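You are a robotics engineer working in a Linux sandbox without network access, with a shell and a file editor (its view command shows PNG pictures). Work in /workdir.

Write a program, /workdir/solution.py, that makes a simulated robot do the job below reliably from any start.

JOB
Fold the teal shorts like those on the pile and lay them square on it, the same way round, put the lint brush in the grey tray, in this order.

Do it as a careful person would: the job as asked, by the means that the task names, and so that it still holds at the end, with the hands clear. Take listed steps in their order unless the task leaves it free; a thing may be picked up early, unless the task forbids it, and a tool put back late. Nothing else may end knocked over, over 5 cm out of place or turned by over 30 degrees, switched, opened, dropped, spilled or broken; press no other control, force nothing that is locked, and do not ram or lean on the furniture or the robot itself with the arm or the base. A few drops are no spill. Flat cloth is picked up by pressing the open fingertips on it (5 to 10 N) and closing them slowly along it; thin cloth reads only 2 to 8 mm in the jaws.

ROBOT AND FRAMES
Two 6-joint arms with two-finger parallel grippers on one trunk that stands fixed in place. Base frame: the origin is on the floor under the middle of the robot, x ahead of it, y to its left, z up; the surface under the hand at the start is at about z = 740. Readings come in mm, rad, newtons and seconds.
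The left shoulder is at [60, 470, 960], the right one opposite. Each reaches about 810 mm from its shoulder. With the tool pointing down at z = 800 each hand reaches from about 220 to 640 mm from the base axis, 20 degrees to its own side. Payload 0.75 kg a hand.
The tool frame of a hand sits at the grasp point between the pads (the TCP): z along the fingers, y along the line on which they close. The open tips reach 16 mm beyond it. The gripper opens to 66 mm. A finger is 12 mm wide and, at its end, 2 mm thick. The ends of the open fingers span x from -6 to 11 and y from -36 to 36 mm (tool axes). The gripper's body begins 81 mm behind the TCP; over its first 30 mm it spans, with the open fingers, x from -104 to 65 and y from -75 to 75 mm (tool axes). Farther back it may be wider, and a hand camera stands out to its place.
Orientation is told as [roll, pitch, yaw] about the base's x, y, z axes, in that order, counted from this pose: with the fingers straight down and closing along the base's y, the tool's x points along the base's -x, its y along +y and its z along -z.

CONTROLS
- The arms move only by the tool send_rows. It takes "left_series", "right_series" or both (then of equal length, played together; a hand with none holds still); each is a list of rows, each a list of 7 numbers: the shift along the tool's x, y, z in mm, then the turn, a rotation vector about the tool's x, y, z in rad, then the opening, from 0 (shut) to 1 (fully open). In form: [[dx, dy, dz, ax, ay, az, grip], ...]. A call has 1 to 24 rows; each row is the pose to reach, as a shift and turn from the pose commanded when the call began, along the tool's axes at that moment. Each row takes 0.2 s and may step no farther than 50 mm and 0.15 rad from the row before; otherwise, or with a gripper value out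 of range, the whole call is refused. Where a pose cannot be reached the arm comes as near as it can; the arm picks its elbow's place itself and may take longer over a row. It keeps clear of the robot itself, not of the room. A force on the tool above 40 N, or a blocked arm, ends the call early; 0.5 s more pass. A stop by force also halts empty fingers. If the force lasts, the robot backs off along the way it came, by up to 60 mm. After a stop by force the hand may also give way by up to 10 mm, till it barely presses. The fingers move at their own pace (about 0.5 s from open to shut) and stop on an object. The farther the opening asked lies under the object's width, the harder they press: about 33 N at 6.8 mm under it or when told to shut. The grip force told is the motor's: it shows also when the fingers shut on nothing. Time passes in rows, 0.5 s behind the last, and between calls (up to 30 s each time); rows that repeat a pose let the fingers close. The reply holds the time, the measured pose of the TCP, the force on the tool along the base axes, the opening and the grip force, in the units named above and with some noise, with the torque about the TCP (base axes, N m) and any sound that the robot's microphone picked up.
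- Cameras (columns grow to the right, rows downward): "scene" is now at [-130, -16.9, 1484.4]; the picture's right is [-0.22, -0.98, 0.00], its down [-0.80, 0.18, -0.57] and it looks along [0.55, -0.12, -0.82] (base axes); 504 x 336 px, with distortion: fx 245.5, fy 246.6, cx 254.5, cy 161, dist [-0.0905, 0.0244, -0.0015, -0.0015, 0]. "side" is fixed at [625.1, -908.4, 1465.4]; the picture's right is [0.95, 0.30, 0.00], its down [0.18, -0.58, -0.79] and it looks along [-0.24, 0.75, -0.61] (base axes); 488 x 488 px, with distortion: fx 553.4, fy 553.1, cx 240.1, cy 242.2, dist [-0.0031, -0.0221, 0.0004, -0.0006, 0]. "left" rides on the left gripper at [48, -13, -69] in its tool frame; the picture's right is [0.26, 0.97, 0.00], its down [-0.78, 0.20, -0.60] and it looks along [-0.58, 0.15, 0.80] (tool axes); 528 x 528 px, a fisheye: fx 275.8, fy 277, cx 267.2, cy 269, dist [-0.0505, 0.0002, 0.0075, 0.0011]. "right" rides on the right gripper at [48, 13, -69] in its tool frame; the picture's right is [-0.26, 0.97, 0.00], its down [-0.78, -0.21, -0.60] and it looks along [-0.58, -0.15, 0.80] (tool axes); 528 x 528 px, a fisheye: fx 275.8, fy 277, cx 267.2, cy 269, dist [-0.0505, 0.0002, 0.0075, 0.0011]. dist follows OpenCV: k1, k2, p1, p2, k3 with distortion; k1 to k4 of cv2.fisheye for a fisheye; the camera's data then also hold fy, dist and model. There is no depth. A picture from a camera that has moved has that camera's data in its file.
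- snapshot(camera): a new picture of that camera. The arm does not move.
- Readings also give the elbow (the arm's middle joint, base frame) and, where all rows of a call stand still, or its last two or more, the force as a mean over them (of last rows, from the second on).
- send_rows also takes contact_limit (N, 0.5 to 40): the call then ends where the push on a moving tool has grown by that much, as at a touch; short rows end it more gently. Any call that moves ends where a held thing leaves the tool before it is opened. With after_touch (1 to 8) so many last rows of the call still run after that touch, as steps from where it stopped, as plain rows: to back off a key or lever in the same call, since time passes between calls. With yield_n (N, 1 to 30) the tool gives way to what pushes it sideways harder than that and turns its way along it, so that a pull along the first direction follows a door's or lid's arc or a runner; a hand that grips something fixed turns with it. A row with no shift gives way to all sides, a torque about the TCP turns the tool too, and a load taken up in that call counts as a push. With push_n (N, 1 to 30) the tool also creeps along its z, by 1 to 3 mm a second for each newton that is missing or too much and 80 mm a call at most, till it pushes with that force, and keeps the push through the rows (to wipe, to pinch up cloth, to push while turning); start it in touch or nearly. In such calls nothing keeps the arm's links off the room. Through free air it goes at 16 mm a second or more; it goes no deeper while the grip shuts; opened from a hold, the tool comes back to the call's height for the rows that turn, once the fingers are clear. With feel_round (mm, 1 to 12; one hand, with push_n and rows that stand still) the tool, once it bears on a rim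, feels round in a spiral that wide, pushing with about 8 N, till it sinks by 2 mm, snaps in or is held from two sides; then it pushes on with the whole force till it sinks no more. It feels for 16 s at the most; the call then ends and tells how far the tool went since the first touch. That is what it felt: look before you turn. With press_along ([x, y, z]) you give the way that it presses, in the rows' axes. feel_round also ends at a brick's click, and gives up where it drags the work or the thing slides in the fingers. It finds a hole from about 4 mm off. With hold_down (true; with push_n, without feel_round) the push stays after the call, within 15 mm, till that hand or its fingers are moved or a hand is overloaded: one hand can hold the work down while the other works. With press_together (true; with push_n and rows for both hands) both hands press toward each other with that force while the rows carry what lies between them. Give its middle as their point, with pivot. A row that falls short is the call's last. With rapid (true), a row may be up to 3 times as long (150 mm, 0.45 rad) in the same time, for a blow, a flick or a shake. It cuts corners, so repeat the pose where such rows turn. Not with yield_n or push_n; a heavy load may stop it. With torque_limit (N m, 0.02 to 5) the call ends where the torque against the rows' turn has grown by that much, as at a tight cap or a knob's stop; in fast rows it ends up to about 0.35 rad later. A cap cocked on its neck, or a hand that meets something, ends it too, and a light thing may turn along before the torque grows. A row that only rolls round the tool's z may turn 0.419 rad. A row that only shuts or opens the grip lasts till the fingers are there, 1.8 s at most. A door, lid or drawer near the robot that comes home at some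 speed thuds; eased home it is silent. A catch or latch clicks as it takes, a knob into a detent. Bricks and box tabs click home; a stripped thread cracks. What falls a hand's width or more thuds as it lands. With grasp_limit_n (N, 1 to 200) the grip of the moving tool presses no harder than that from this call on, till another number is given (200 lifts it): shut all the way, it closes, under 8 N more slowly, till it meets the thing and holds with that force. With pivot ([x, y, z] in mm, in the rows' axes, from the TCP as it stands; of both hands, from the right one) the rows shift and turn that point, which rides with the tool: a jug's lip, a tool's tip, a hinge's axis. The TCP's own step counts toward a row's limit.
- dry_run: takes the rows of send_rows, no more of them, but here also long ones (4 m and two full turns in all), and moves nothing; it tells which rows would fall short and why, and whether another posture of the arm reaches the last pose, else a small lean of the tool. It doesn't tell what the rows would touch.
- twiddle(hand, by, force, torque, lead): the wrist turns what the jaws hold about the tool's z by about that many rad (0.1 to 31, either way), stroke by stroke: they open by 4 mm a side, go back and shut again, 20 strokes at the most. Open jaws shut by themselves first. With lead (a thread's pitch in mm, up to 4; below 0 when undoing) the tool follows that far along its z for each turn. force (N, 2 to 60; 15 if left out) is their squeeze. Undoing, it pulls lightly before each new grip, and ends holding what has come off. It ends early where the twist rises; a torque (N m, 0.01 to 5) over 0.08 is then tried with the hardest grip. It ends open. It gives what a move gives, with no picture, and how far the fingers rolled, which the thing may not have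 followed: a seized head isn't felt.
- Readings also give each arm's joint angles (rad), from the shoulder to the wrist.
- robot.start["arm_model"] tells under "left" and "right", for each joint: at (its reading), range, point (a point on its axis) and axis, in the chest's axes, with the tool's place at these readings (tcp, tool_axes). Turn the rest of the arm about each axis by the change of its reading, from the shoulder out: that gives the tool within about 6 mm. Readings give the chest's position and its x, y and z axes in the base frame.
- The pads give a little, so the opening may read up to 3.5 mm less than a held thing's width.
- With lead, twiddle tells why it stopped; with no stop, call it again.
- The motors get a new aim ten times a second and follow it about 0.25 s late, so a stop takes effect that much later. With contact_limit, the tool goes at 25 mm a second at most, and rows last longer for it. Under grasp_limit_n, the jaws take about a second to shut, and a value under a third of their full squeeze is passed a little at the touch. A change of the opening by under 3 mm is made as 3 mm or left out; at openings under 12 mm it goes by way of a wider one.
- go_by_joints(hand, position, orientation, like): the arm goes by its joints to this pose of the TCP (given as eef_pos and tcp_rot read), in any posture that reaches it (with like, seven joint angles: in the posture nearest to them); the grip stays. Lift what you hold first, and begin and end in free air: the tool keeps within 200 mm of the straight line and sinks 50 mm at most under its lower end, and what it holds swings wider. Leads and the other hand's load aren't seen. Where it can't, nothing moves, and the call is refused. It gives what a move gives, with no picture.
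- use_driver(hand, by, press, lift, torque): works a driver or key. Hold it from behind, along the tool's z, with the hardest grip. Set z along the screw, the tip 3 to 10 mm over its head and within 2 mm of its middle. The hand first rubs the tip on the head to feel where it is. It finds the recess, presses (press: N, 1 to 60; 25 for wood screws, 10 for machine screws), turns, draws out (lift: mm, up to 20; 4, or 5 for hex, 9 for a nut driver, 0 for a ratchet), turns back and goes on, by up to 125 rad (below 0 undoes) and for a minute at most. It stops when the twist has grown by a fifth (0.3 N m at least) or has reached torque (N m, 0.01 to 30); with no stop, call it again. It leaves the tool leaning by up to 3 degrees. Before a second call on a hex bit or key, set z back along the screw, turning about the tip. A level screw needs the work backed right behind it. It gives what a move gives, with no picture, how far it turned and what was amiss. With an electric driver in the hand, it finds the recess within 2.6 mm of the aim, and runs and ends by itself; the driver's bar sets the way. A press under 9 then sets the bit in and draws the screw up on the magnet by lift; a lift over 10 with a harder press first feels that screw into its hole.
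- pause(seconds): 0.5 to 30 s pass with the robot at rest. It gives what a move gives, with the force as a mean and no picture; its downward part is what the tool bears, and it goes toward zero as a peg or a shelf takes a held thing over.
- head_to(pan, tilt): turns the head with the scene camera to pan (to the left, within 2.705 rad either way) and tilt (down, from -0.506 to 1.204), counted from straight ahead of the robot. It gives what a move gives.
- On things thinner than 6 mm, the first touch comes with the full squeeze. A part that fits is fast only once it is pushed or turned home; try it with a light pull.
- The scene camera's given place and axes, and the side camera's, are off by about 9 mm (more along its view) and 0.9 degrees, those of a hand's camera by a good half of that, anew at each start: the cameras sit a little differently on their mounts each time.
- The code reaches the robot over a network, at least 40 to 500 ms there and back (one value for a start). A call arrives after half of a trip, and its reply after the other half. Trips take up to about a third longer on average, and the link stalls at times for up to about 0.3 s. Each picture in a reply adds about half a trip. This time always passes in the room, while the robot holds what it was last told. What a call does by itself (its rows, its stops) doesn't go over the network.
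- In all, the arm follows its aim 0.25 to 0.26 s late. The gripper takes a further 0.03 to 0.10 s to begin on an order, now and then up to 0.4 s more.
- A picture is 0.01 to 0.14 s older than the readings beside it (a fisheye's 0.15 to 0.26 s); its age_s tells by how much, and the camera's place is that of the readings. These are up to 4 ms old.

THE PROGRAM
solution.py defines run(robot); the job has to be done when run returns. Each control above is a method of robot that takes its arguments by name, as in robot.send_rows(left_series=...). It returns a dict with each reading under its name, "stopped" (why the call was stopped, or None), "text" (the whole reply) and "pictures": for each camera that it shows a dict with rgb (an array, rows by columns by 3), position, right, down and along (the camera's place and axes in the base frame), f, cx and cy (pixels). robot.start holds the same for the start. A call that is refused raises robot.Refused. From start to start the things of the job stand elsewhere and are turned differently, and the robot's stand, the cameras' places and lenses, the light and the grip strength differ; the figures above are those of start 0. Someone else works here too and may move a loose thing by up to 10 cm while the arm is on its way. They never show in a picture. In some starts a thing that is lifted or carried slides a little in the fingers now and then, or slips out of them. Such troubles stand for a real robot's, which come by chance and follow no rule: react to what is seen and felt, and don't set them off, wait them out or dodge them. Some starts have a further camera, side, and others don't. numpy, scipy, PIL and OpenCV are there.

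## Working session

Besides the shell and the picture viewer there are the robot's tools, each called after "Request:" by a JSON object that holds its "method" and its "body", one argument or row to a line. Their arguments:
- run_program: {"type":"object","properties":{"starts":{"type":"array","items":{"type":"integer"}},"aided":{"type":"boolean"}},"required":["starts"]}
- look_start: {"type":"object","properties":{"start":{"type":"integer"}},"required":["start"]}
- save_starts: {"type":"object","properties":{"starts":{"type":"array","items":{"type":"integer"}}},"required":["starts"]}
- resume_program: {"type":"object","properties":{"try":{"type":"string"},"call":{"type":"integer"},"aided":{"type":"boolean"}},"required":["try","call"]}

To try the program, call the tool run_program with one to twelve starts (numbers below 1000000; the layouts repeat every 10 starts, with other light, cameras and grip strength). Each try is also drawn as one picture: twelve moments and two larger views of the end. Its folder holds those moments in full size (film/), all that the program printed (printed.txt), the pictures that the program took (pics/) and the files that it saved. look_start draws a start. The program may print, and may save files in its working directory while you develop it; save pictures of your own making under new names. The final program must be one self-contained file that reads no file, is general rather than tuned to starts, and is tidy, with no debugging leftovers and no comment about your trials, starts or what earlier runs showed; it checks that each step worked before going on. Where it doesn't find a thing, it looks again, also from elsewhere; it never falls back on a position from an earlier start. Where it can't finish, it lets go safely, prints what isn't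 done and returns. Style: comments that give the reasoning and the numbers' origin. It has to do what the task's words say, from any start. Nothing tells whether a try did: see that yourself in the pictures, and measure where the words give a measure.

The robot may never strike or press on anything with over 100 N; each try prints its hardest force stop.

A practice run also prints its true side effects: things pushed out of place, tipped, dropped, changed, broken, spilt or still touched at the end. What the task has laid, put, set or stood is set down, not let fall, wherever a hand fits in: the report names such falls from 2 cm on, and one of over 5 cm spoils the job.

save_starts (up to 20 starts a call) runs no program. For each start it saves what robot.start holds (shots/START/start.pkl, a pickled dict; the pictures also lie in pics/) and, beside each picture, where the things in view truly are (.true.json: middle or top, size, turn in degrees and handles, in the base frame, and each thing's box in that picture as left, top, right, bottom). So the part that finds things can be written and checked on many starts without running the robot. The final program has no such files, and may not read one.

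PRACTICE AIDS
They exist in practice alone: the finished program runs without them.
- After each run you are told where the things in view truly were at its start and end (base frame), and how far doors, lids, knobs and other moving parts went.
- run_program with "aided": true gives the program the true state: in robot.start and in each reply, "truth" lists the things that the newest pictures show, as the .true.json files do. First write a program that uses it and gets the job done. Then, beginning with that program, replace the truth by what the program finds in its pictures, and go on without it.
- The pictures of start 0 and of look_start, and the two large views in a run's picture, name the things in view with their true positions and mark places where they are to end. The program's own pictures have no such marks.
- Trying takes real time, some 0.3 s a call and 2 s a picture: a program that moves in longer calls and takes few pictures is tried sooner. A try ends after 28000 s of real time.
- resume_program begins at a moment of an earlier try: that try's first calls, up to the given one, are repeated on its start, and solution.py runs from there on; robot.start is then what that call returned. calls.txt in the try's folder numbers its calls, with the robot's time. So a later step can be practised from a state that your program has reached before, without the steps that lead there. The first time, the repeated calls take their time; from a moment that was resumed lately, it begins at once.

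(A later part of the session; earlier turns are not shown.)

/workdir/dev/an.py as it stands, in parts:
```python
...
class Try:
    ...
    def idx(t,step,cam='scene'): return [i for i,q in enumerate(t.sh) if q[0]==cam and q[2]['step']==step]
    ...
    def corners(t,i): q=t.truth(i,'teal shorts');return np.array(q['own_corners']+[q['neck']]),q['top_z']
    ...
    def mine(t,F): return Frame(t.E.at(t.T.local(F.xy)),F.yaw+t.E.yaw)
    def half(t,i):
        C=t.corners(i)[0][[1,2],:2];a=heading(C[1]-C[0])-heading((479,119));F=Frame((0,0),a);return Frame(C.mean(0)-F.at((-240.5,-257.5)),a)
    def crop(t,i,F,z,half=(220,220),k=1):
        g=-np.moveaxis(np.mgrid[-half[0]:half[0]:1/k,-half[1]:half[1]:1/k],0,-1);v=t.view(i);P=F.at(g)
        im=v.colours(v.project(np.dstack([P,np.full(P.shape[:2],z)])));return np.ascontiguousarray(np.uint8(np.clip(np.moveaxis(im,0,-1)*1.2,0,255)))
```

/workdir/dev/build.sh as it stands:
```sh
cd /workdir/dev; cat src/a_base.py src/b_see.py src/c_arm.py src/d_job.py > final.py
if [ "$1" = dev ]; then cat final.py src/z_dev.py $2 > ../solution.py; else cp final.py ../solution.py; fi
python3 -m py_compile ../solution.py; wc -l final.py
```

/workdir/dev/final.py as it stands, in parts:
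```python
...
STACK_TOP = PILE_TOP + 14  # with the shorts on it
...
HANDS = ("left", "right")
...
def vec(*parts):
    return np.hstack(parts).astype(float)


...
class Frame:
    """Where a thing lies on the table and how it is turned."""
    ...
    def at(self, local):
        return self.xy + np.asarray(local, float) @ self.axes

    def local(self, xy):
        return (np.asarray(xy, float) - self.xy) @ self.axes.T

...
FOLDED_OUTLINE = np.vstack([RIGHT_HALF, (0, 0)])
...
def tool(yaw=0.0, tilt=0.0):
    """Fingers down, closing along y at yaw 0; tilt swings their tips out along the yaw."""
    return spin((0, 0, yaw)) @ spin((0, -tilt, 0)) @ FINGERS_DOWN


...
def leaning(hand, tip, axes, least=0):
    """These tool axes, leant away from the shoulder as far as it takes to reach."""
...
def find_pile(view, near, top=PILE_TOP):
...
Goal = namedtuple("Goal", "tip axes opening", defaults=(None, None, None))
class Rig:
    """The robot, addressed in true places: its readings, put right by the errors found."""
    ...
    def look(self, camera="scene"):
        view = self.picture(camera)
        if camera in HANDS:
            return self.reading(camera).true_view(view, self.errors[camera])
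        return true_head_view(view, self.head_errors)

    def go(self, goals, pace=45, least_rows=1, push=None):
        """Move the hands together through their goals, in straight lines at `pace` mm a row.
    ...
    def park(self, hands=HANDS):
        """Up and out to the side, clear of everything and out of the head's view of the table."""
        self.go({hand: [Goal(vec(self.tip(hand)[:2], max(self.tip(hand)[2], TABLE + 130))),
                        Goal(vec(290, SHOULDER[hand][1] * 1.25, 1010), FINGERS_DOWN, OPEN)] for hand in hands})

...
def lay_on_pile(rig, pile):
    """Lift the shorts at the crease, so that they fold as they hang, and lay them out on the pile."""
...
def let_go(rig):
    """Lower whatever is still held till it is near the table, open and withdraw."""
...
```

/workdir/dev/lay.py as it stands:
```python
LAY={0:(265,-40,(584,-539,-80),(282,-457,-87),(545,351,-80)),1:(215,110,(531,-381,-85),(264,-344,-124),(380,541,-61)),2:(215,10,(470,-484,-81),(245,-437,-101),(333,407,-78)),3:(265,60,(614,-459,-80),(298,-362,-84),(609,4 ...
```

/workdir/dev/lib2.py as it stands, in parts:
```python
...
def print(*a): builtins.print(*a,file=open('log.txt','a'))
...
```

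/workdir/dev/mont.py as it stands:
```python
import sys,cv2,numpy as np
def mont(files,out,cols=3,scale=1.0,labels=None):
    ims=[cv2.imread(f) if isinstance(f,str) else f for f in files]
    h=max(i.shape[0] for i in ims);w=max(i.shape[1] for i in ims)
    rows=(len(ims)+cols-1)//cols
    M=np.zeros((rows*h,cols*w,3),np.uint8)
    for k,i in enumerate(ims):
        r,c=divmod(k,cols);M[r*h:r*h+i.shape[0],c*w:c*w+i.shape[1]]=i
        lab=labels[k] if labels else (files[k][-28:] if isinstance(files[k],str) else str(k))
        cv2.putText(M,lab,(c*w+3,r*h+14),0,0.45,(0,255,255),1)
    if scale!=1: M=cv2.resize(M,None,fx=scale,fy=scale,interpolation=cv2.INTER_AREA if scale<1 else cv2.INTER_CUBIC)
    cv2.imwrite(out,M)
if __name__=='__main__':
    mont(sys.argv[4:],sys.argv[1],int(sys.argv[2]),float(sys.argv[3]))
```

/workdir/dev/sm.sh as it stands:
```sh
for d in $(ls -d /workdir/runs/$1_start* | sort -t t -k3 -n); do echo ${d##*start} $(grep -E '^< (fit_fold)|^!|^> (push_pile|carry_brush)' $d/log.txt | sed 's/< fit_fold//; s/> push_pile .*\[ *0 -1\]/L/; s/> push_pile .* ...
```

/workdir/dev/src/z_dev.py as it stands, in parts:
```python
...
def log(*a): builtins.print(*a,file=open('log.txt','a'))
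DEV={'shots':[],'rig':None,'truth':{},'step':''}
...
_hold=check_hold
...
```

```bash
cd /workdir/runs; sed -n '/> slide_pile/,/> push_pile/p' 023_start205/log.txt | grep -v -E '^ +\[.* (P|2|4) ' | cut -c1-200; cat /workdir/dev/ev.py
```

```text
> slide_pile  F(647,-446,11.9) F(450,-230,20.0)
> drag  right F(647,-446,11.9) F(450,-230,20.0) [-25.3  43.1] 772.0 15.1
      [128.3] r 10  [ 614.3 -407.2  841.4] e [ 1.1  2.3 -0.6] F [-14.2  -2.4   0. ] w 66.0 0.0 
      [133.4] r 3  [ 616.6 -409.8  779.8] e [3.9 0.4 9.8] F [1.6 0.6 0.2] w 66.0 0.0 
      [149.7] r 13  [ 275.1 -595.1 1007. ] e [-14.9  -7.6  -3. ] F [-1.6  1.1 -4.6] w 66.0 0.1 
< drag None
< find_pile F(442,-235,14.0)
< slide_pile F(442,-235,14.0)
> lay_on_pile  F(442,-235,14.0)
> take_crease 
< fit_part F(744,281,-1.6)
< fit_fold [-4.5 -0.3]
> pinch   5.5
      [154.7] l 16  [466.6 271.  802.9] e [ 3.5  6.5 -2.6] F [-7.   3.4  0.8] w 64.6 0.0 
      [154.7] r 16  [461.   53.2 799. ] e [ 4.   4.9 -6.5] F [-10.9 -11.    1. ] w 66.0 0.0 
      [155.5] l 1  [467.8 265.1 765.7] e [4.7 0.6 4.2] F [1.7 0.  2.1] w 64.6 0.0 
      [155.5] r 1  [457.8  49.4 762.3] e [0.8 1.1 0.8] F [-12.1 -13.7   1.7] w 66.0 0.0 
      [160.4] l 3  [460.4 263.7 745. ] e [-0.1 -1.3  1.5] F [-3.8  2.1  4.5] w 61.5 0.0 
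      [160.4] r 3  [455.8  48.3 750.6] e [1.4 1.3 7.1] F [-5.1 -4.2  2.6] w 62.9 0.0 
      [166.1] l 1  [465.7 262.7 742. ] e [ 2.2 -0.   0.2] F [ 3.  -3.2  8.4] w 8.8 11.0 
      [166.1] r 1  [457.9  53.2 746.9] e [0.  2.2 0.5] F [-2.6 -2.4  8. ] w 8.8 14.4 
      [167.3] l 1  [465.7 262.7 742. ] e [-0. -0. -0.] F [ 4.1 -2.2  9.5] w 8.5 15.3 
      [167.3] r 1  [457.9  53.4 746.9] e [ 0.   0.3 -0. ] F [-10.   -8.8   7.8] w 8.5 16.9 
      [168.1] l 1  [465.7 262.7 741.9] e [-0.  -0.  -0.1] F [ 3.4 -3.2  8.5] w 8.5 16.1 
      [168.1] r 1  [458.   53.4 746.9] e [ 0. -0.  0.] F [-9.7 -9.5  7.3] w 8.5 16.1 
      [169.2] l 3  [459.1 264.5 754.3] e [ -6.6   1.8 -15.6] F [ 5.2 -5.3 -4.7] w 8.2 15.2 
      [169.2] r 3  [453.   50.9 753.1] e [ -5.   -2.5 -21.7] F [12.8 15.  -4.3] w 8.2 15.3 
< pinch True
< take_crease (F(744,281,-1.6),[-4.5 -0.3])
      [172.5] l 13  [ 468.8  232.3 1050. ] e [-3.6  0.2 -2. ] F [ 0.9 -1.1 -6. ] w 8.2 15.0 
      [172.5] r 13  [ 468.3   21.5 1047.7] e [-4.   3.1 -4.3] F [ 0.7  1.6 -4.9] w 7.5 14.0 
      [176.5] l 17  [ 556.1  -56.2 1055.6] e [-0.8  1.3  8.6] F [-10.9   9.   -5.8] w 8.2 14.9 
      [176.5] r 17  [ 603.5 -258.9 1055.6] e [-5.2  5.9  8.6] F [3.8 6.3 1.5] w 7.5 14.0 
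      [179.8] l 14  [438.  -94.9 925.4] e [ 7.2 -5.9 -6.6] F [  9.6 -17.9  -1.9] w 8.2 14.9 
      [179.8] r 14  [ 488.5 -300.   929.3] e [ 5.9 -3.7 -2.7] F [ 8.8  7.3 -0.7] w 7.5 14.1 
      [183.0] l 13  [ 316.9 -125.5  821.9] e [12.2 -4.9 19.9] F [ 1.5 -3.4  0.8] w 8.2 14.8 
      [183.0] r 13  [ 364.  -327.4  807. ] e [7.5 0.4 5. ] F [2.5 4.7 1.8] w 7.5 13.8 
      [184.2] l 3  [ 296.4 -126.   792.7] e [ 4.4 -2.2  4.7] F [ 4.3 -6.6  4.1] w 8.2 15.3 
      [184.2] r 3  [ 345.5 -329.3  789.7] e [1.6 1.7 1.7] F [1.3 4.2 3.5] w 7.5 13.8 
      [184.9] l 1  [ 292.7 -124.8  789.4] e [ 0.6 -1.1  1.4] F [ 4.1 -7.7  4.1] w 8.2 15.1 
      [184.9] r 1  [ 344.  -329.4  787.7] e [ 0.1  1.6 -0.3] F [-2.2  5.3  2.2] w 7.5 14.3 
      [190.5] l 1  [ 286.8 -121.5  781.6] e [-5.9  3.3 -7.8] F [-0.9 -0.5  2.2] w 36.4 0.2 
      [190.5] r 1  [ 343.6 -335.9  786. ] e [-0.5 -6.5 -1.7] F [0.1 0.4 1.6] w 36.4 0.1 
< lay_on_pile None
> let_go 
      [193.2] l 1  [ 259.1 -121.6  828.6] e [ 0.5 -0.4  1.2] F [ 1.7 -4.5 -3.5] w 50.3 0.1 
      [193.2] r 1  [ 317.6 -345.4  853.7] e [-0.2  0.   0.3] F [-1.6 -0.4  0.1] w 50.7 0.0 
      [197.4] l 18  [281.3 585.6 999.6] e [ -8.7  -1.9 -10.4] F [-3.4 -2.4 -3.7] w 65.3 0.1 
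      [197.4] r 18  [ 280.  -597.6 1006.1] e [-10.  -10.1  -3.9] F [-3.8  2.3 -4.5] w 66.0 0.1 
< let_go None
   #35 SH [[457,-362,773],[520,-353,780],[570,-215,777],[561,-203,793]] n[510,-26,777] top812 B(285,-537,751,-89,t0) T(560,508,30)
< find_pile F(438,-233,16.7)
> return_pile  F(438,-233,16.7) F(647,-446,11.9)
< find_brush F(295,-540,-88.2)
> push_pile  F(438,-233,16.7) F(569,-371,13.6) [-80.5 168.5] [ 0 -1]
from an import *
run=sys.argv[1];ims=[];lab=[]
for d in sorted(glob.glob(f'/workdir/runs/{run}_start*'),key=lambda d:int(d.split('start')[1])):
    s=int(d.split("start")[1]);t=Try(run,s)
    if not t.idx("take_crease"): continue
    I=t.idx('lay_on_pile')+[0];n=len(t.sh)-1
    C,top=t.corners(n);P=t.pile(n);L=P.local(C[:,:2]);c=P.local(t.truth(n,'teal shorts')['centre'][:2])
    print(s,'Lh,Rh,Rw,Lw,neck',' '.join(f'({a:.0f},{b:.0f})' for a,b in L),'c',c,'top',top)
    i=n if t.sh[n][0]=='right' else t.idx('')[-1]
    im=t.crop(i,t.mine(P),790,(190,190),1)[...,::-1].copy()
    cv2.rectangle(im,(190-158,190-139),(190+158,190+139),(0,0,255),1);ims.append(im);lab.append(str(s))
mont(ims,'/tmp/a.png',4,.85,lab)
```

```bash
cd /workdir/dev; cat an.py; cat q2.py; grep -E '^   #' ../runs/023_start205/log.txt | cut -c1-230 | tail -14
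```

```text
import pickle,glob,sys,time
from PIL import Image
exec(open('/workdir/dev/final.py').read())
np.set_printoptions(precision=0,suppress=True,linewidth=220)
from lay import LAY
from mont import mont
class Try:
    def __init__(t,run,s):
        t.s=s;t.d=f'/workdir/runs/{run}_start{s}';t.sh=pickle.load(open(t.d+'/shots.pkl','rb'));t.fs=[f for f in sorted(glob.glob(t.d+'/pics/*.png')) if '/000_' not in f]
        t.log=open(t.d+'/log.txt').read().splitlines();l=[x for x in t.log if x.startswith('< calibrate')]
        if l:
            e=eval(l[0].split('F')[1]);t.E=Frame(e[:2],e[2]);xh,y0=LAY[s%10][:2];t.T=Frame((xh+480,y0),0)
    def idx(t,step,cam='scene'): return [i for i,q in enumerate(t.sh) if q[0]==cam and q[2]['step']==step]
    def view(t,i):
        c,p,r=t.sh[i];v=View({**p,'rgb':np.array(Image.open(t.fs[i]))})
        if c=='scene': return true_head_view(v,r['head_errors'])
        if c=='side': return v
        return Reading(r,c,pickle.load(open(f'/workdir/shots/{t.s%10}/start.pkl','rb'))['arm_model'][c]).true_view(v,r['errors'][c])
    def truth(t,i,name):
        for j in range(i,-1,-1):
            c=[q for q in t.sh[j][2]['truth'] or [] if q['name']==name]
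            if c: return max(c,key=lambda q:q['centre'][2])
    def corners(t,i): q=t.truth(i,'teal shorts');return np.array(q['own_corners']+[q['neck']]),q['top_z']
    def pile(t,i): q=t.truth(i,'folded teal shorts');return Frame(q['centre'][:2],q['yaw']+90)
    def mine(t,F): return Frame(t.E.at(t.T.local(F.xy)),F.yaw+t.E.yaw)
    def half(t,i):
        C=t.corners(i)[0][[1,2],:2];a=heading(C[1]-C[0])-heading((479,119));F=Frame((0,0),a);return Frame(C.mean(0)-F.at((-240.5,-257.5)),a)
    def crop(t,i,F,z,half=(220,220),k=1):
        g=-np.moveaxis(np.mgrid[-half[0]:half[0]:1/k,-half[1]:half[1]:1/k],0,-1);v=t.view(i);P=F.at(g)
        im=v.colours(v.project(np.dstack([P,np.full(P.shape[:2],z)])));return np.ascontiguousarray(np.uint8(np.clip(np.moveaxis(im,0,-1)*1.2,0,255)))
from an import *
import re
rows=[]
for run in sys.argv[1:]:
  for d in sorted(glob.glob(f'/workdir/runs/{run}_start*')):
    s=int(d.split('start')[1]);t=Try(run,s)
    I=[i for i in t.idx('fold_lengthwise') if t.sh[i][2]['left_width']<15 and t.sh[i][2]['right_width']<15]
    if not I: continue
    g=t.idx('take_side_seam')[0];C0=t.corners(g)[0];C1=t.corners(I[0])[0];e=t.idx('fold_lengthwise')[-1];C2=t.corners(e)[0]
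    H=t.half(g);f=' '.join(l[11:] for l in t.log if l.startswith('< fit_fold'))
    def tip(i,h):
        r=t.sh[i][2];R=Reading(r,h,pickle.load(open(f'/workdir/shots/{s%10}/start.pkl','rb'))['arm_model'][h]);tu,p=R.true(r['errors'][h]);p=p+16*(tu@R.axes)[:,2];return vec(H.local(t.T.at(t.E.local(p[:2]))),p[2]-740)
    L=lambda c:H.local(c[:2])
    rows.append((L(C1[3])[1],f'{run[1:]}/{s:<3} grab Lw{L(C0[3])} | 3rd Lw{L(C1[3])} n{L(C1[4])} {f} | end Lw-Rw{L(C2[3])-L(C2[2])} Lh-Rh{L(C2[0])-L(C2[1])} n{L(C2[4])}'.replace('.]',']').replace('. ',' ').replace('  ',' ').replace('  ',' ').replace('[ ','[')))
for _,r in sorted(rows): print(r)
   #13 SH [[269,370,770],[268,-256,745],[736,-129,745],[736,263,750]] n[736,70,742] top781 B(354,-441,751,-128,t0) T(560,508,30)
   #14 SH [[275,5,839],[268,-256,744],[737,-129,745],[730,72,755]] n[736,70,742] top852 B(354,-441,751,-128,t0)
   #16 SH [[275,3,839],[268,-256,744],[737,-129,745],[730,72,755]] n[736,70,742] top852 B(354,-441,751,-128,t0)
   #17 SH [[270,-211,785],[266,-257,742],[737,-129,744],[733,-115,755]] n[732,66,753] top821 B(354,-441,751,-128,t0) P(631,-435,9) P(638,-439,12)
   #18 SH [[272,-229,770],[263,-260,742],[737,-128,744],[733,-114,755]] n[728,66,755] top813 B(354,-441,751,-128,t0) P(631,-435,9) P(638,-439,12)
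   #20 SH [[279,-260,760],[263,-261,742],[737,-128,744],[732,-115,755]] n[728,67,753] top768 B(354,-441,751,-128,t0) T(560,508,30)
   #30 SH [[279,-260,760],[263,-261,742],[737,-128,744],[732,-115,755]] n[728,67,753] top768 B(285,-537,751,-89,t0) T(560,508,30)
   #32 SH [[260,-12,762],[244,-19,743],[716,81,744],[712,96,757]] n[726,277,750] top769 B(285,-537,751,-89,t0) T(560,508,30)
   #35 SH [[457,-362,773],[520,-353,780],[570,-215,777],[561,-203,793]] n[510,-26,777] top812 B(285,-537,751,-89,t0) T(560,508,30)
   #37 SH [[586,-516,773],[651,-509,780],[706,-373,777],[697,-361,793]] n[654,-182,777] top812 B(285,-537,751,-89,t0) T(560,508,30) P(566,-380,12)
   #39 SH [[624,-588,773],[688,-576,780],[733,-436,777],[723,-425,793]] n[665,-249,776] top812 B(285,-537,751,-89,t0) T(560,508,30) P(594,-453,16) P(588,-450,14)
   #41 SH [[652,-569,773],[716,-559,780],[765,-420,777],[755,-409,793]] n[703,-232,776] top809 B(285,-537,751,-89,t0) T(560,508,30)
   #49 SH [[652,-569,773],[716,-559,780],[765,-420,777],[755,-409,793]] n[703,-232,776] top809 B(332,0,751,-178,t0) T(560,508,30)
   #53 SH [[652,-569,773],[716,-559,780],[765,-420,777],[755,-409,793]] n[703,-232,776] top809 B(569,503,755,-150,t0) T(560,508,30)
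```

```bash
cd /workdir/dev; for r in 019 020 021; do python3 ev.py $r; sh sm.sh $r | sed 's/\[.*\] \(.*\)\(\[[^]]*\]\)/\2/' ; done 2>&1 | cut -c1-170; python3 q2.py 023
```

```text
Traceback (most recent call last):
  File "/workdir/dev/ev.py", line 12, in <module>
    mont(ims,'/tmp/a.png',4,.85,lab)
    ~~~~^^^^^^^^^^^^^^^^^^^^^^^^^^^^
  File "/workdir/dev/mont.py", line 4, in mont
    h=max(i.shape[0] for i in ims);w=max(i.shape[1] for i in ims)
ValueError: max() iterable argument is empty
50 [-10.9 -12.6]
60 [ 3.2 -7.8]
80 [ 6.2 -1.7]
26 Lh,Rh,Rw,Lw,neck (19,-157) (53,-150) (149,-5) (133,-36) (126,158) c [-22.  22.] top 806.0
34 Lh,Rh,Rw,Lw,neck (28,-136) (62,190) (172,97) (128,-44) (131,150) c [ 2. 76.] top 812.0
40 Lh,Rh,Rw,Lw,neck (12,-147) (36,-158) (158,-22) (144,-8) (136,174) c [-18.  25.] top 801.0
42 Lh,Rh,Rw,Lw,neck (14,-143) (36,-143) (165,17) (115,-62) (135,132) c [-22.  28.] top 812.0
26 [ 3.6 -6.1] L L Br N Bl l7.2/29 r6.7/27
34 [3.7 5.2] L N Br Bl l6.2/22 r9.9/25
40 [-1.2 -0.9] L L N Br Bl l6.5/26 r7.0/13
42 [-3. 1.9] L L Br Bl l6.2/23 r4.3/33 r7.4/21
110 Lh,Rh,Rw,Lw,neck (60,-109) (64,143) (97,181) (130,-0) (119,187) c [ 8. 81.] top 817.0
112 Lh,Rh,Rw,Lw,neck (3,-142) (47,-152) (139,-16) (126,-32) (118,163) c [-28.  21.] top 811.0
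113 Lh,Rh,Rw,Lw,neck (-21,-142) (45,-148) (150,1) (138,-16) (133,180) c [-23.  33.] top 805.0
114 Lh,Rh,Rw,Lw,neck (33,-134) (72,-147) (151,-26) (137,-25) (137,164) c [-15.  24.] top 807.0
115 Lh,Rh,Rw,Lw,neck (-17,-140) (45,-146) (142,-18) (125,-36) (129,160) c [-27.  25.] top 809.0
116 Lh,Rh,Rw,Lw,neck (14,-133) (70,-142) (146,-23) (134,-30) (130,161) c [-19.  21.] top 804.0
117 Lh,Rh,Rw,Lw,neck (19,-146) (64,-140) (148,-12) (138,-32) (135,163) c [-17.  27.] top 814.0
118 Lh,Rh,Rw,Lw,neck (19,-131) (67,-155) (150,-32) (138,-24) (130,162) c [-19.  17.] top 807.0
119 Lh,Rh,Rw,Lw,neck (15,-159) (36,-171) (132,-44) (129,-35) (133,151) c [-25.  16.] top 802.0
110 [ 6.2 10.5] L L Br Bl l6.6/19 r7.6/29
111 [ 5.5 -18.2] ! fold_lengthwise Stopped('stop
112 [-4.1 -5.6] L L Br Bl l6.6/24 r7.0/20
113 [-8.3 -6.6] L L N N N N N N Br Bl l6.4/25 r9.4/32
114 [-11.3 -2.1] L Br N L R Bl l8.0/23 r7.1/29
115 [-9.8 -4.4] L L Br Bl l7.7/25 r6.4/28
116 [-13.3 -6.5] L L Br N Bl l7.7/18 r10.1/25
117 [-5.9 -4. ] L N Br Bl l7.6/18 r8.2/15
118 [-10.1 -4.5] L N Br Bl l6.9/21 r7.8/22
119 [-13. -2.2] L L Br Bl l7.9/26 r8.5/32
23/207 grab Lw[-7 -20] | 3rd Lw[-15 -206] n[-3 -15] [72.9 87.9] [-22.9 -14 ] [-22.9 -16 ] [-8.5 -8.9] [-12 -6.2] | end Lw-Rw[-7 -6] Lh-Rh[15 5] n[-3 -15]
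23/204 grab Lw[-9 -5] | 3rd Lw[-13 -203] n[-4 -14] [88.8 101 ] [-14 -14.6] [-15.1 -16.3] [-11.1 -5 ] [-11.3 -3 ] | end Lw-Rw[-8 -4] Lh-Rh[19 1] n[-5 -14]
23/209 grab Lw[-5 8] | 3rd Lw[-7 -200] n[-3 -11] [97 100.5] [91.9 98.8] [-15.3 -12.3] [-15.2 -13.3] [-6.8 -10.7] [-9.2 -4 ] | end Lw-Rw[-2 -3] Lh-Rh[14 3] n[-4 -11]
23/201 grab Lw[-5 11] | 3rd Lw[-9 -198] n[-4 -10] [97.5 102.1] [92.4 100.4] [-15.9 -10.2] [-16.2 -15.3] [-13.3 -9.3] [-16.7 -2.2] | end Lw-Rw[-3 1] Lh-Rh[26 -3] n[-5 -10]
23/208 grab Lw[-6 7] | 3rd Lw[-12 -196] n[-2 -9] [105.4 106.3] [94.4 100.2] [90.2 99.9] [-14.8 -8.4] [-15 -17] [-15.5 -10.1] [-15.8 -4 ] | end Lw-Rw[-6 3] Lh-Rh[25 -11] n[-7 -8]
23/203 grab Lw[-2 14] | 3rd Lw[-7 -196] n[-2 -8] [103.9 103.4] [93.9 98.2] [-16.3 -8.3] [-17.2 -10.9] [-12.3 -7.4] [-13.5 -1.9] | end Lw-Rw[-2 4] Lh-Rh[19 -12] n[-3 -9]
23/206 grab Lw[-16 -36] | 3rd Lw[-24 -191] n[-7 -14] [69.7 88.3] [-14.3 -17.4] [-16.5 -22.6] [-15.9 -12 ] [-10.5 -10.5] | end Lw-Rw[-16 6] Lh-Rh[21 -13] n[-12 -14]
23/200 grab Lw[-4 10] | 3rd Lw[-7 -189] n[-4 -5] [86.5 95.7] [-16.1 -8.5] [-16.4 -12.6] [-14.4 -11.1] [-15.6 -4.9] | end Lw-Rw[3 11] Lh-Rh[24 2] n[-5 -5]
23/205 grab Lw[-8 2] | 3rd Lw[-8 -185] n[-6 -4] [85.3 95.4] [-12.4 -7.7] [-11.9 -14.9] [-6.5 -8.9] [-4.5 -0.3] | end Lw-Rw[-5 13] Lh-Rh[16 1] n[-10 -3]
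23/202 grab Lw[0 16] | 3rd Lw[-0 -163] n[-3 -1] [76.6 87.9] [-10.9 -6.2] [-10.6 -7.8] [-6.5 -6.5] [-3 1.4] | end Lw-Rw[11 37] Lh-Rh[29 1] n[-4 -1]
```

```bash
cd /workdir/dev; cat > q5.py <<'E'
from an import *
ims=[];lab=[]
for a in sys.argv[1:]:
    run,s=a.split('/');t=Try(run,int(s))
    I=[i for i in t.idx('fold_lengthwise') if t.sh[i][2]['left_width']<15 and t.sh[i][2]['right_width']<15]
    e=t.idx('fold_lengthwise')[-1]
    for i in (t.idx('turn_up')[-1],I[0],I[-1],e):
        H=t.mine(t.half(i));F=Frame(H.at((-230,-110)),H.yaw)
        im=t.crop(i,F,746,(290,260),1)[...,::-1].copy()
        P=F.local(H.at(FOLDED_OUTLINE));cv2.polylines(im,[np.int32(np.c_[260-P[:,1],290-P[:,0]])],True,(0,0,255),1)
        C=t.corners(i)[0];Q=F.local([t.mine(Frame(c[:2],0)).xy for c in C])
        for q in Q: cv2.circle(im,(int(260-q[1]),int(290-q[0])),3,(0,255,255),-1)
        ims.append(im);lab.append(f'{s} #{i}')
mont(ims,'/tmp/a.png',4,.7,lab)
E
python3 q5.py 023/202 023/201 023/207; sed -n '/> take_hem_corner/,/< fold_lengthwise/p' ../runs/023_start202/log.txt | grep -v -E '^ +\[.* (P|2) ' | cut -c1-190
```

```text
> take_hem_corner  F(705,12,0.3) F(344,403,12.8)
> drag  right F(705,12,0.3) F(747,-15,0.3) (-70.0,-140.0) 742.5 30.0
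      [42.9] r 14  [ 632.4 -129.1  809.8] e [-3.3 -0.9 -2.7] F [-12.8  -7.3   1. ] w 66.0 0.1 
      [48.7] r 3  [ 631.9 -128.7  743.4] e [-0.   0.1  2.9] F [-11.9  -7.7   4.7] w 66.0 0.1 
      [57.4] r 17  [ 286.4 -598.   999.4] e [ -3.6 -10.5 -10.6] F [ 0.6 -0.2 -3.6] w 66.0 0.0 
< drag None
   #13 SH [[250,291,744],[256,-329,742],[737,-217,745],[732,178,750]] n[735,-18,742] top757 B(245,-437,751,-101,t0) T(333,407,12) P(469,-484,9) P(462,-480,6)
< fit_part F(756,-13,-0.3)
< fit_part F(754,-16,1.5)
> pinch  
      [60.7] l 9  [288.2 287.3 800.9] e [ 2.6  5.7 -1.6] F [-5.3  3.7  1.8] w 42.0 0.2 
      [61.6] l 1  [291.9 277.9 760.2] e [ 6.2 -3.7  1.7] F [-0.6  0.9  2. ] w 42.0 0.1 
      [65.1] l 3  [284.3 281.7 741.1] e [-0.7  0.2  0.6] F [ 1.  -0.6  3.3] w 42.0 0.1 
      [69.3] l 1  [283.7 280.2 739.1] e [-1.  -1.3  0.3] F [-0.5  1.   7.8] w 2.8 33.2 
      [70.6] l 3  [279.3 283.2 759.4] e [-4.3  3.  -7.8] F [ 1.1 -0.9 -5.7] w 2.8 32.8 
< pinch True
   #14 SH [[252,285,769],[257,-331,744],[728,-204,745],[723,190,750]] n[725,-5,742] top780 B(245,-437,751,-101,t0) T(333,407,12) P(469,-484,9) P(462,-480,6)
< fit_part F(743,5,1.9)
< take_hem_corner F(743,5,1.9)
> pull_within_reach  F(743,5,1.9)
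      [72.7] l 3  [277.3 284.9 809.5] e [-2.1  1.7 -0.5] F [ 0.   0.4 -6.7] w 2.8 33.3 
      [74.3] l 4  [289.6 336.8 812.7] e [ 4.4 -4.   3.3] F [ 8.2 -3.5 -3.1] w 2.8 33.1 
   #15 SH [[263,339,822],[237,-294,744],[695,-170,745],[708,211,750]] n[699,24,742] top833 B(245,-437,751,-101,t0) T(333,407,12) P(469,-484,9) P(462,-480,6)
< fit_part F(718,51,2.9)
< pull_within_reach F(718,51,2.9)
> turn_up  F(718,51,2.9)
      [79.2] l 17  [276.  -34.2 838. ] e [ 4.3  7.5 -2. ] F [-3.2  8.1  0.8] w 2.8 33.1 
   #16 SH [[243,-33,837],[237,-294,744],[695,-170,745],[701,46,753]] n[699,29,742] top853 B(245,-437,751,-101,t0) P(469,-484,9) P(462,-480,6)
< fit_part F(716,53,3.2)
< fit_fold [76.6 87.9]
< turn_up (F(716,53,3.2),-62.9)
> take_side_seam  F(716,53,3.2) -62.9
      [83.1] r 14  [ 462.4 -113.2  783.3] e [ 2.5 -8.7 -8.5] F [-5.7 -4.   3.7] w 66.0 0.0 
      [85.7] r 3  [456.8 -37.6 776.9] e [0.6 2.  0.2] F [-7.6 -6.   3.4] w 66.0 0.0 
      [87.0] r 3  [454.4   4.3 778.4] e [ 0.7 -1.1  1.6] F [-6.  -6.9  4.1] w 66.0 0.1 
      [88.5] r 4  [454.2   2.  776.1] e [-0.2  2.7 -7.3] F [6.3 4.8 0.1] w 4.8 24.4 
      [89.5] r 1  [454.1   1.9 776. ] e [-0.1 -0.1 -0.1] F [6.  4.2 0.1] w 4.8 24.7 
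< take_side_seam None
   #18 SH [[244,-35,837],[237,-294,744],[695,-170,745],[701,46,753]] n[699,29,742] top854 B(245,-437,751,-101,t0) T(333,407,12)
      [91.8] l 5  [ 275.1 -125.2  840.1] e [9.3 2.  0.1] F [-2.3 12.9  0.5] w 2.8 33.0 
      [91.8] r 5  [456.4 -75.9 825.4] e [-2.1  3.4 -4.6] F [ 7.6  5.8 -5.4] w 4.4 23.3 
      [93.5] l 5  [ 278.9 -209.5  820.8] e [8.4 2.6 0.8] F [-2.8 17.6  0.7] w 2.8 32.7 
      [93.5] r 5  [ 460.  -164.7  810. ] e [-3.2 -0.5 -0. ] F [ 6.   4.5 -6.8] w 2.8 18.2 
      [94.9] l 3  [ 285.9 -243.8  785.4] e [13.4  3.3  0.4] F [-0.9 13.3  3.8] w 2.8 32.9 
      [94.9] r 3  [ 463.8 -186.6  796.5] e [-0.8  2.4 10.5] F [-1.4  1.2  1.7] w 2.4 32.9 
   #19 SH [[250,-247,784],[236,-294,743],[695,-170,745],[704,-133,754]] n[698,29,743] top822 B(245,-437,751,-101,t0) P(462,-480,6) P(469,-484,9)
< fit_fold [-10.9  -6.2]
   #20 SH [[246,-250,772],[232,-294,743],[695,-170,745],[705,-133,754]] n[697,29,743] top806 B(245,-437,751,-101,t0) P(462,-480,6) P(469,-484,9)
< fit_fold [-10.6  -7.8]
      [97.8] l 1  [ 265.2 -253.1  774.6] e [-16.8  -5.8   1.4] F [ 0.4 15.   5.1] w 35.8 0.0 
      [97.8] r 1  [ 465.9 -194.5  781.2] e [ 4.5 -5.6  0.1] F [-5.3 -2.4  1.5] w 16.4 0.2 
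      [100.3] l 8  [ 236.4 -238.5  845.2] e [-28.7  -5.3 -19.4] F [  4.5 -19.5  -4.4] w 35.8 0.0 
      [100.3] r 8  [ 469.3 -252.6  856.1] e [ 3.4  1.9 -5.1] F [ 7.1  2.  -4.5] w 16.4 0.1 
      [105.1] l 20  [273.8 589.5 997.7] e [-16.2   2.  -12.3] F [-4.9 -2.4 -2.5] w 64.8 0.0 
      [105.1] r 20  [ 284.6 -582.8 1013.3] e [-5.4  4.7  3.3] F [-0.5  0.  -4.7] w 63.6 0.1 
< fold_lengthwise None
```

View /tmp/a.png

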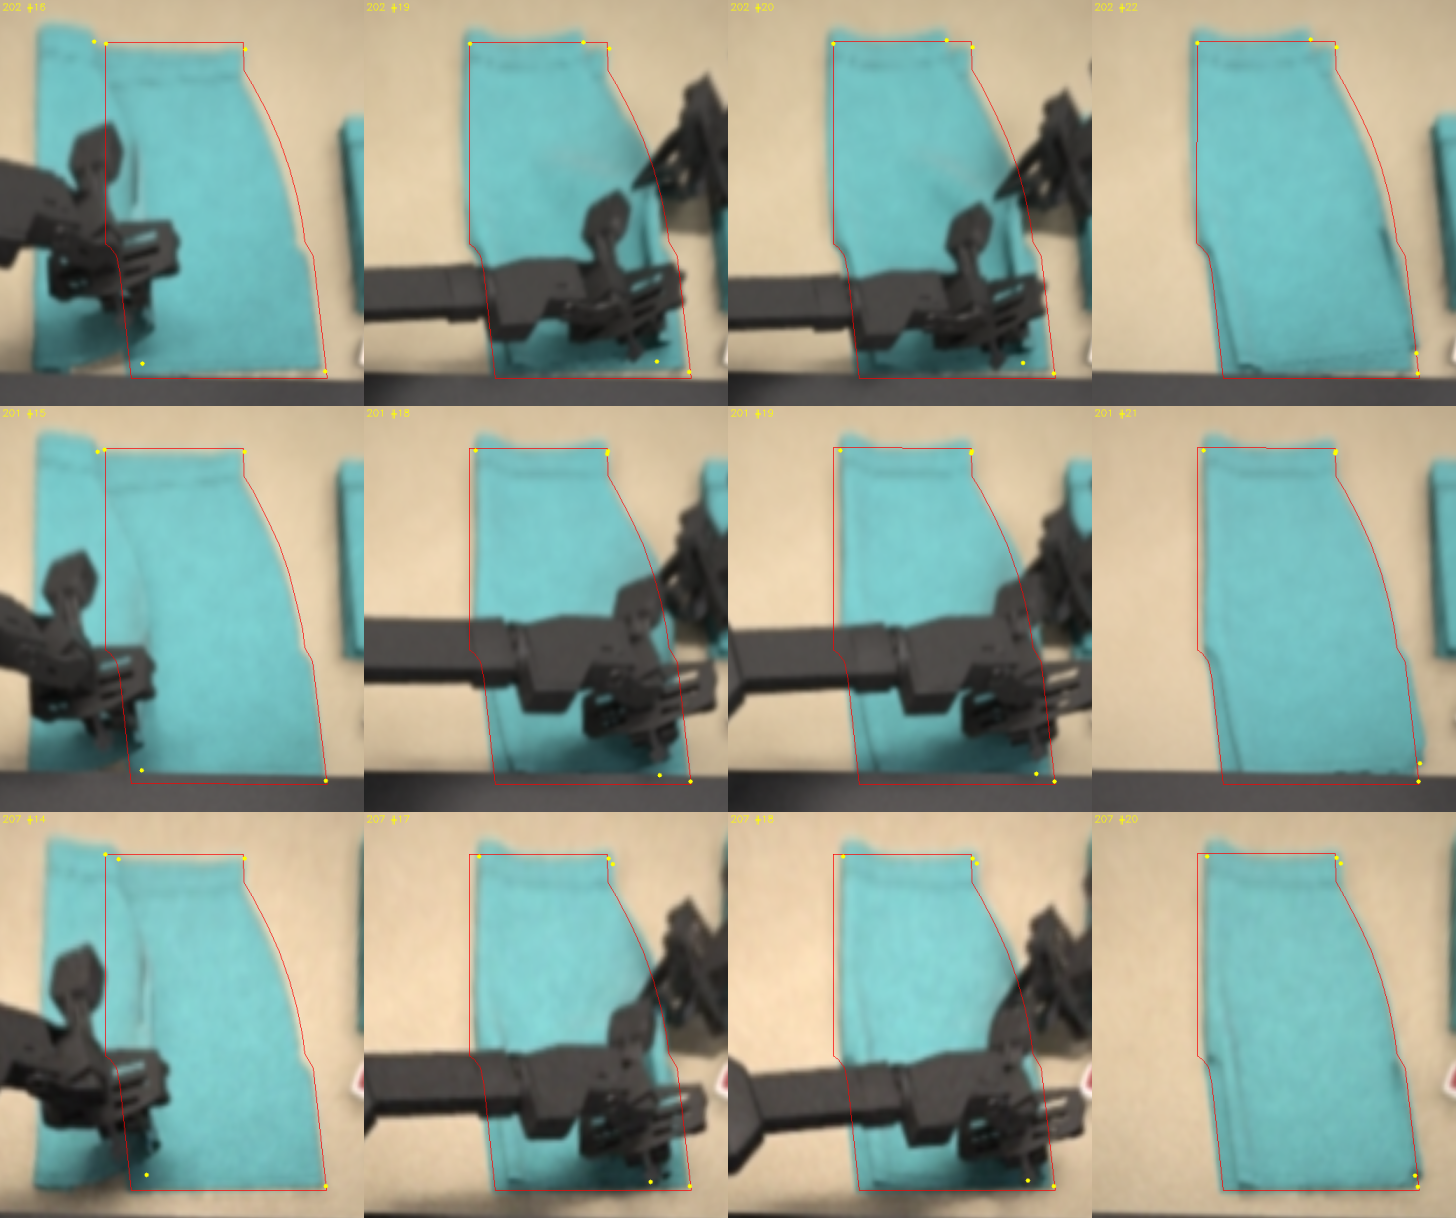

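```bash
cd /workdir/dev; cat x_pinch.py; cat x_pull.py; grep -n -E 'send_rows|snapshot' ../runs/023_start204/calls.txt | sed -n '1,3p'; awk '$0~/ 1[0-9][0-9]\.[0-9]/' ../runs/023_start204/calls.txt | cut -c1-100 | sed -n '1,70p'
```

```text
_lay=lay_on_pile
def lay_on_pile(rig,shorts,offsets,pile):
    DEV['step']='exp'
    V=[(46,6,1),(64,6,1),(64,10,8),(46,10,6),(64,3,8),(36,6,5)]
    k=int(abs(rig.robot.start['right_eef_pos'][0])*10)%6
    for j,u in enumerate((400,370,340,310,250,220)):
        op,f,rows=V[(j+k)%6]
        v=29-half_width(u);spot=on_cloth(shorts,u,v,CLOTH+3)
        g={'right':Goal(spot,level_tips('right',spot,shorts.yaw+90),op)}
        try:
            rig.hover(g,60);rig.press(g,f)
            if rows>1: rig.go({'right':Goal(opening=0)},least_rows=rows,push=f)
            rig.shut(['right']);w=rig.width('right')
            rig.shift(['right'],25*UP,least_rows=2)
            rig.go({'right':Goal(on_cloth(shorts,u,v+20,TABLE+55))},pace=20)
            rig.look('right')
            log('EXP',len(DEV['shots'])-1,u,op,f,rows,w,rig.width('right'),fmt(shorts))
            rig.go({'right':Goal(on_cloth(shorts,u,v-3,TABLE+14))},pace=20)
        except Stopped as e: log('EXPSTOP',e)
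        rig.go({'right':Goal(opening=50)});rig.shift(['right'],60*UP)
    rig.park();DEV['step']=''
    shorts,offsets=search(rig,'x',find_folded_shorts)
    _lay(rig,shorts,offsets,pile)
def run(robot):
    rig=Rig(robot)
    try:
        shorts=calibrate(rig);rig.park();tray=search(rig,'tray',find_tray);fold_lengthwise(rig,shorts,tray)
        log('RESULT',fmt(find_folded_shorts(rig.look())))
    except GiveUp as e: log('GIVEUP',e)
2:2 4.3 s send_rows
3:3 4.4 s snapshot
4:4 4.9 s snapshot
83 104.4 s send_rows
84 105.3 s send_rows
85 106.3 s send_rows
86 109.6 s send_rows
87 109.7 s snapshot
88 110.1 s snapshot
89 114.2 s send_rows
90 115.1 s send_rows
91 116.1 s send_rows
92 117.7 s send_rows
93 119.1 s send_rows
94 120.5 s send_rows
95 126.0 s send_rows
96 128.4 s send_rows
97 129.3 s send_rows
98 130.5 s send_rows
99 132.6 s send_rows
100 133.4 s send_rows
101 134.3 s send_rows
102 135.3 s send_rows
103 136.3 s send_rows
104 137.4 s send_rows
105 138.8 s send_rows
106 140.1 s send_rows
107 142.3 s send_rows
108 143.5 s send_rows
109 146.6 s send_rows
110 151.0 s send_rows
111 154.6 s send_rows
112 157.9 s send_rows
113 159.1 s send_rows
114 159.8 s send_rows
115 162.0 s send_rows
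116 163.4 s send_rows
117 165.2 s send_rows
118 169.2 s send_rows
119 169.2 s snapshot
120 169.6 s snapshot
121 173.4 s send_rows
122 174.6 s send_rows
123 175.6 s send_rows
124 176.5 s send_rows
125 180.7 s send_rows
126 182.4 s send_rows
127 185.8 s send_rows
128 185.9 s snapshot
129 186.3 s snapshot
130 190.1 s send_rows
131 191.3 s send_rows
132 194.2 s send_rows
133 196.2 s send_rows
134 199.6 s send_rows
135 199.6 s snapshot
```

```bash
cd /workdir/dev; cat > mkres.py <<'E'
# makes x_res.py: resume just after the crease has been pinched; prints the calls to resume at
from an import *
import re
out={}
for a in sys.argv[1:]:
    run,s=a.split('/');t=Try(run,int(s));r=t.sh[-1][2]
    k=[i for i,l in enumerate(t.log) if l.startswith('< take_crease')][0]
    T=[float(re.match(r' +\[([\d.]+)\]',l).group(1)) for l in t.log[:k] if re.match(r' +\[([\d.]+)\]',l)][-1]
    call=[int(l.split()[0]) for l in open(t.d+'/calls.txt') if abs(float(l.split()[1])-T)<0.06 and 'send_rows' in l][0]
    n=lambda l:[float(x) for x in re.findall(r'-?\d+\.?\d*',l)]
    pile=n([l for l in t.log if l.startswith('> lay_on_pile')][0]);sh=n(t.log[k]);home=n([l for l in t.log if l.startswith('> slide_pile')][0])[:3]
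    out[T]=dict(e={h:r['errors'][h].tolist() for h in HANDS},h=r['head_errors'].tolist(),pile=pile,sh=sh,home=home,E=[*t.E.xy.tolist(),t.E.yaw])
    print(f'{run}_start{s}',call,T)
open('x_res.py','w').write('RES='+repr(out)+'''
def run(robot):
    rig=Rig(robot);R=RES[min(RES,key=lambda T:abs(T-robot.start['t']))]
    rig.errors={h:vec(R['e'][h]) for h in HANDS};rig.head_errors=vec(R['h']);rig.opening=dict.fromkeys(HANDS,0)
    log('< calibrate F(%.1f,%.1f,%.2f)'%tuple(R['E']))
    F=lambda n:Frame(n[:2],n[2])
    def tc(rig): DEV['step']='take_crease';rig.look();DEV['step']='lay_on_pile';return F(R['sh']),vec(R['sh'][3:])
    globals()['take_crease']=tc
    try: lay_on_pile(rig,F(R['pile']))
    except GiveUp as e: log('GIVEUP',e)
    let_go(rig);pile=find_pile(rig.look(),R['pile'][:2],STACK_TOP) or F(R['pile'])
    tip=vec(pile.at((-30,0)),1000);rig.go({'right':Goal(tip,leaning('right',tip,tool(pile.yaw),0))});rig.look('right');rig.park()
''')
E
python3 mkres.py 023/204 023/205 023/202 023/208 023/201
cat > x_look.py <<'E'
def check_hold(rig):
    _hold(rig)
    if DEV['step']=='lay_on_pile': rig.look()
E
cat x_res.py x_look.py > x.py; sh build.sh dev x.py
```

```text
023_start204 108 143.5
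023_start205 136 169.2
023_start202 124 186.9
023_start208 130 172.4
023_start201 110 152.9
1157 final.py
```

Request:
{"method": "resume_program", "body": {
  "try": "023_start204",
  "call": 108,
  "aided": true
}}

```text
start 204: the program ran to its end; ended at 176 s after 22 calls; force stops 0; side effects: spare pile was pushed out of place; picture: runs/024_start204/film.png
truly, at the start (base frame, mm): teal shorts middle [453.0, 110.0, 743.0], its own corners (two of the hem, then the upper outer ends) [[215.0, 427.0, 746.0], [215.0, -207.0, 746.0], [694.0, -89.0, 747.0], [694.0, 304.0, 751.0]], the middle of its top edge [695.0, 110.0, 742.0], 100% lying open; lint brush middle [282.0, -419.0, 751.0], turned -90.0 degrees; spare tray top [467.0, 529.0, 744.0], turned -90.0 degrees; grey tray middle [467.0, 529.0, 754.0], turned -90.0 degrees
truly, at the end (base frame, mm): teal shorts middle [410.0, -171.0, 781.0], its own corners (two of the hem, then the upper outer ends) [[486.0, -333.0, 773.0], [525.0, -319.0, 779.0], [578.0, -166.0, 773.0], [564.0, -166.0, 808.0]], the middle of its top edge [503.0, 11.0, 780.0], 32% lying open; lint brush middle [282.0, -419.0, 751.0], turned -90.0 degrees; spare tray top [467.0, 529.0, 744.0], turned -90.0 degrees; grey tray middle [467.0, 529.0, 754.0], turned -90.0 degrees
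```

Request:
{"method": "resume_program", "body": {
  "try": "023_start205",
  "call": 136,
  "aided": true
}}

```text
start 205: the program ran to its end; ended at 201 s after 22 calls; force stops 0; side effects: spare pile was pushed out of place; picture: runs/025_start205/film.png
truly, at the start (base frame, mm): teal shorts middle [503.0, 60.0, 743.0], its own corners (two of the hem, then the upper outer ends) [[265.0, 377.0, 746.0], [265.0, -257.0, 746.0], [744.0, -139.0, 747.0], [744.0, 254.0, 751.0]], the middle of its top edge [745.0, 60.0, 742.0], 100% lying open; lint brush middle [354.0, -441.0, 751.0], turned -128.0 degrees; spare tray top [560.0, 508.0, 744.0], turned -60.0 degrees
truly, at the end (base frame, mm): teal shorts middle [397.0, -205.0, 781.0], its own corners (two of the hem, then the upper outer ends) [[455.0, -365.0, 773.0], [519.0, -356.0, 780.0], [571.0, -216.0, 777.0], [561.0, -206.0, 793.0]], the middle of its top edge [512.0, -28.0, 778.0], 33% lying open; lint brush middle [285.0, -537.0, 751.0], turned -89.0 degrees; spare tray top [560.0, 508.0, 744.0], turned -60.0 degrees; flow valve middle [110.0, 840.0, 761.0], turned 0.0 degrees; grey tray middle [560.0, 508.0, 754.0], turned -60.0 degrees; valve block middle [60.0, 840.0, 747.0], turned 0.0 degrees
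```

```bash
cd /workdir/dev; cat > q6.py <<'E'
from an import *
import re
ims=[];lab=[]
for a in sys.argv[1:]:
    run,s=a.split('/');t=Try(run,int(s))
    I=t.idx('lay_on_pile')
    for i in I[:4]:
        im=np.array(Image.open(t.fs[i]))[20:250,130:430,2::-1];ims.append(cv2.resize(im,None,fx=1.2,fy=1.2,interpolation=cv2.INTER_CUBIC));lab.append(f'{s} #{i}')
mont(ims,'/tmp/a.png',4,1,lab)
E
python3 q6.py 024/204 025/205; grep '#' ../runs/024_start204/log.txt ../runs/025_start205/log.txt | cut -c18-150
```

```text
204/log.txt:   #0 SH [[236,3,763],[215,-4,742],[642,130,743],[633,122,757]] n[616,312,766] top795 B(282,-419,751,-90,t0) P(442,-188,8
204/log.txt:   #1 SH [[398,-6,876],[432,-22,857],[404,121,788],[480,118,814]] n[479,281,848] top1085 B(282,-419,751,-90,t0) P(449,-19
204/log.txt:   #2 SH [[587,-296,903],[625,-298,881],[581,-160,807],[648,-146,836]] n[633,10,867] top1094 B(282,-419,751,-90,t0) P(449
204/log.txt:   #3 SH [[487,-331,774],[547,-321,763],[587,-168,741],[629,-163,759]] n[557,14,762] top958 B(282,-419,751,-90,t0) P(449,
204/log.txt:   #4 SH [[487,-333,773],[533,-318,777],[592,-160,772],[575,-157,812]] n[515,16,784] top861 B(282,-419,751,-90,t0) P(449,
204/log.txt:   #5 SH [[487,-333,773],[526,-319,779],[581,-165,773],[563,-163,813]] n[505,11,788] top829 B(282,-419,751,-90,t0) P(449,
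204/log.txt:   #6 SH [[487,-333,773],[525,-319,779],[578,-166,773],[560,-165,813]] n[503,9,789] top827 B(282,-419,751,-90,t0) P(448,-
204/log.txt:   #7 SH [[486,-333,773],[525,-319,779],[578,-166,773],[564,-166,808]] n[503,11,780] top814 B(282,-419,751,-90,t0) T(467,
205/log.txt:   #0 SH [[283,-9,761],[262,-13,744],[700,97,744],[693,109,758]] n[695,293,751] top783 B(285,-537,751,-89,t0) P(425,-224,
205/log.txt:   #1 SH [[443,-24,878],[468,-36,856],[488,79,789],[511,82,807]] n[513,262,809] top1077 B(285,-537,751,-89,t0) P(431,-227
205/log.txt:   #2 SH [[565,-318,895],[594,-326,871],[592,-206,800],[620,-194,818]] n[581,-20,820] top1084 B(285,-537,751,-89,t0) P(43
205/log.txt:   #3 SH [[456,-365,773],[521,-360,772],[596,-224,741],[613,-210,751]] n[546,-34,742] top960 B(285,-537,751,-89,t0) P(431
205/log.txt:   #4 SH [[455,-365,773],[519,-359,777],[586,-217,774],[579,-202,793]] n[529,-27,777] top845 B(285,-537,751,-89,t0) P(431
205/log.txt:   #5 SH [[455,-365,773],[519,-356,780],[573,-216,777],[563,-205,795]] n[514,-28,781] top820 B(285,-537,751,-89,t0) P(431
205/log.txt:   #6 SH [[455,-365,773],[519,-356,780],[571,-216,777],[560,-206,795]] n[512,-28,781] top819 B(285,-537,751,-89,t0) P(431
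205/log.txt:   #7 SH [[455,-365,773],[519,-356,780],[571,-216,777],[561,-206,793]] n[512,-28,778] top814 B(285,-537,751,-89,t0) T(560
```

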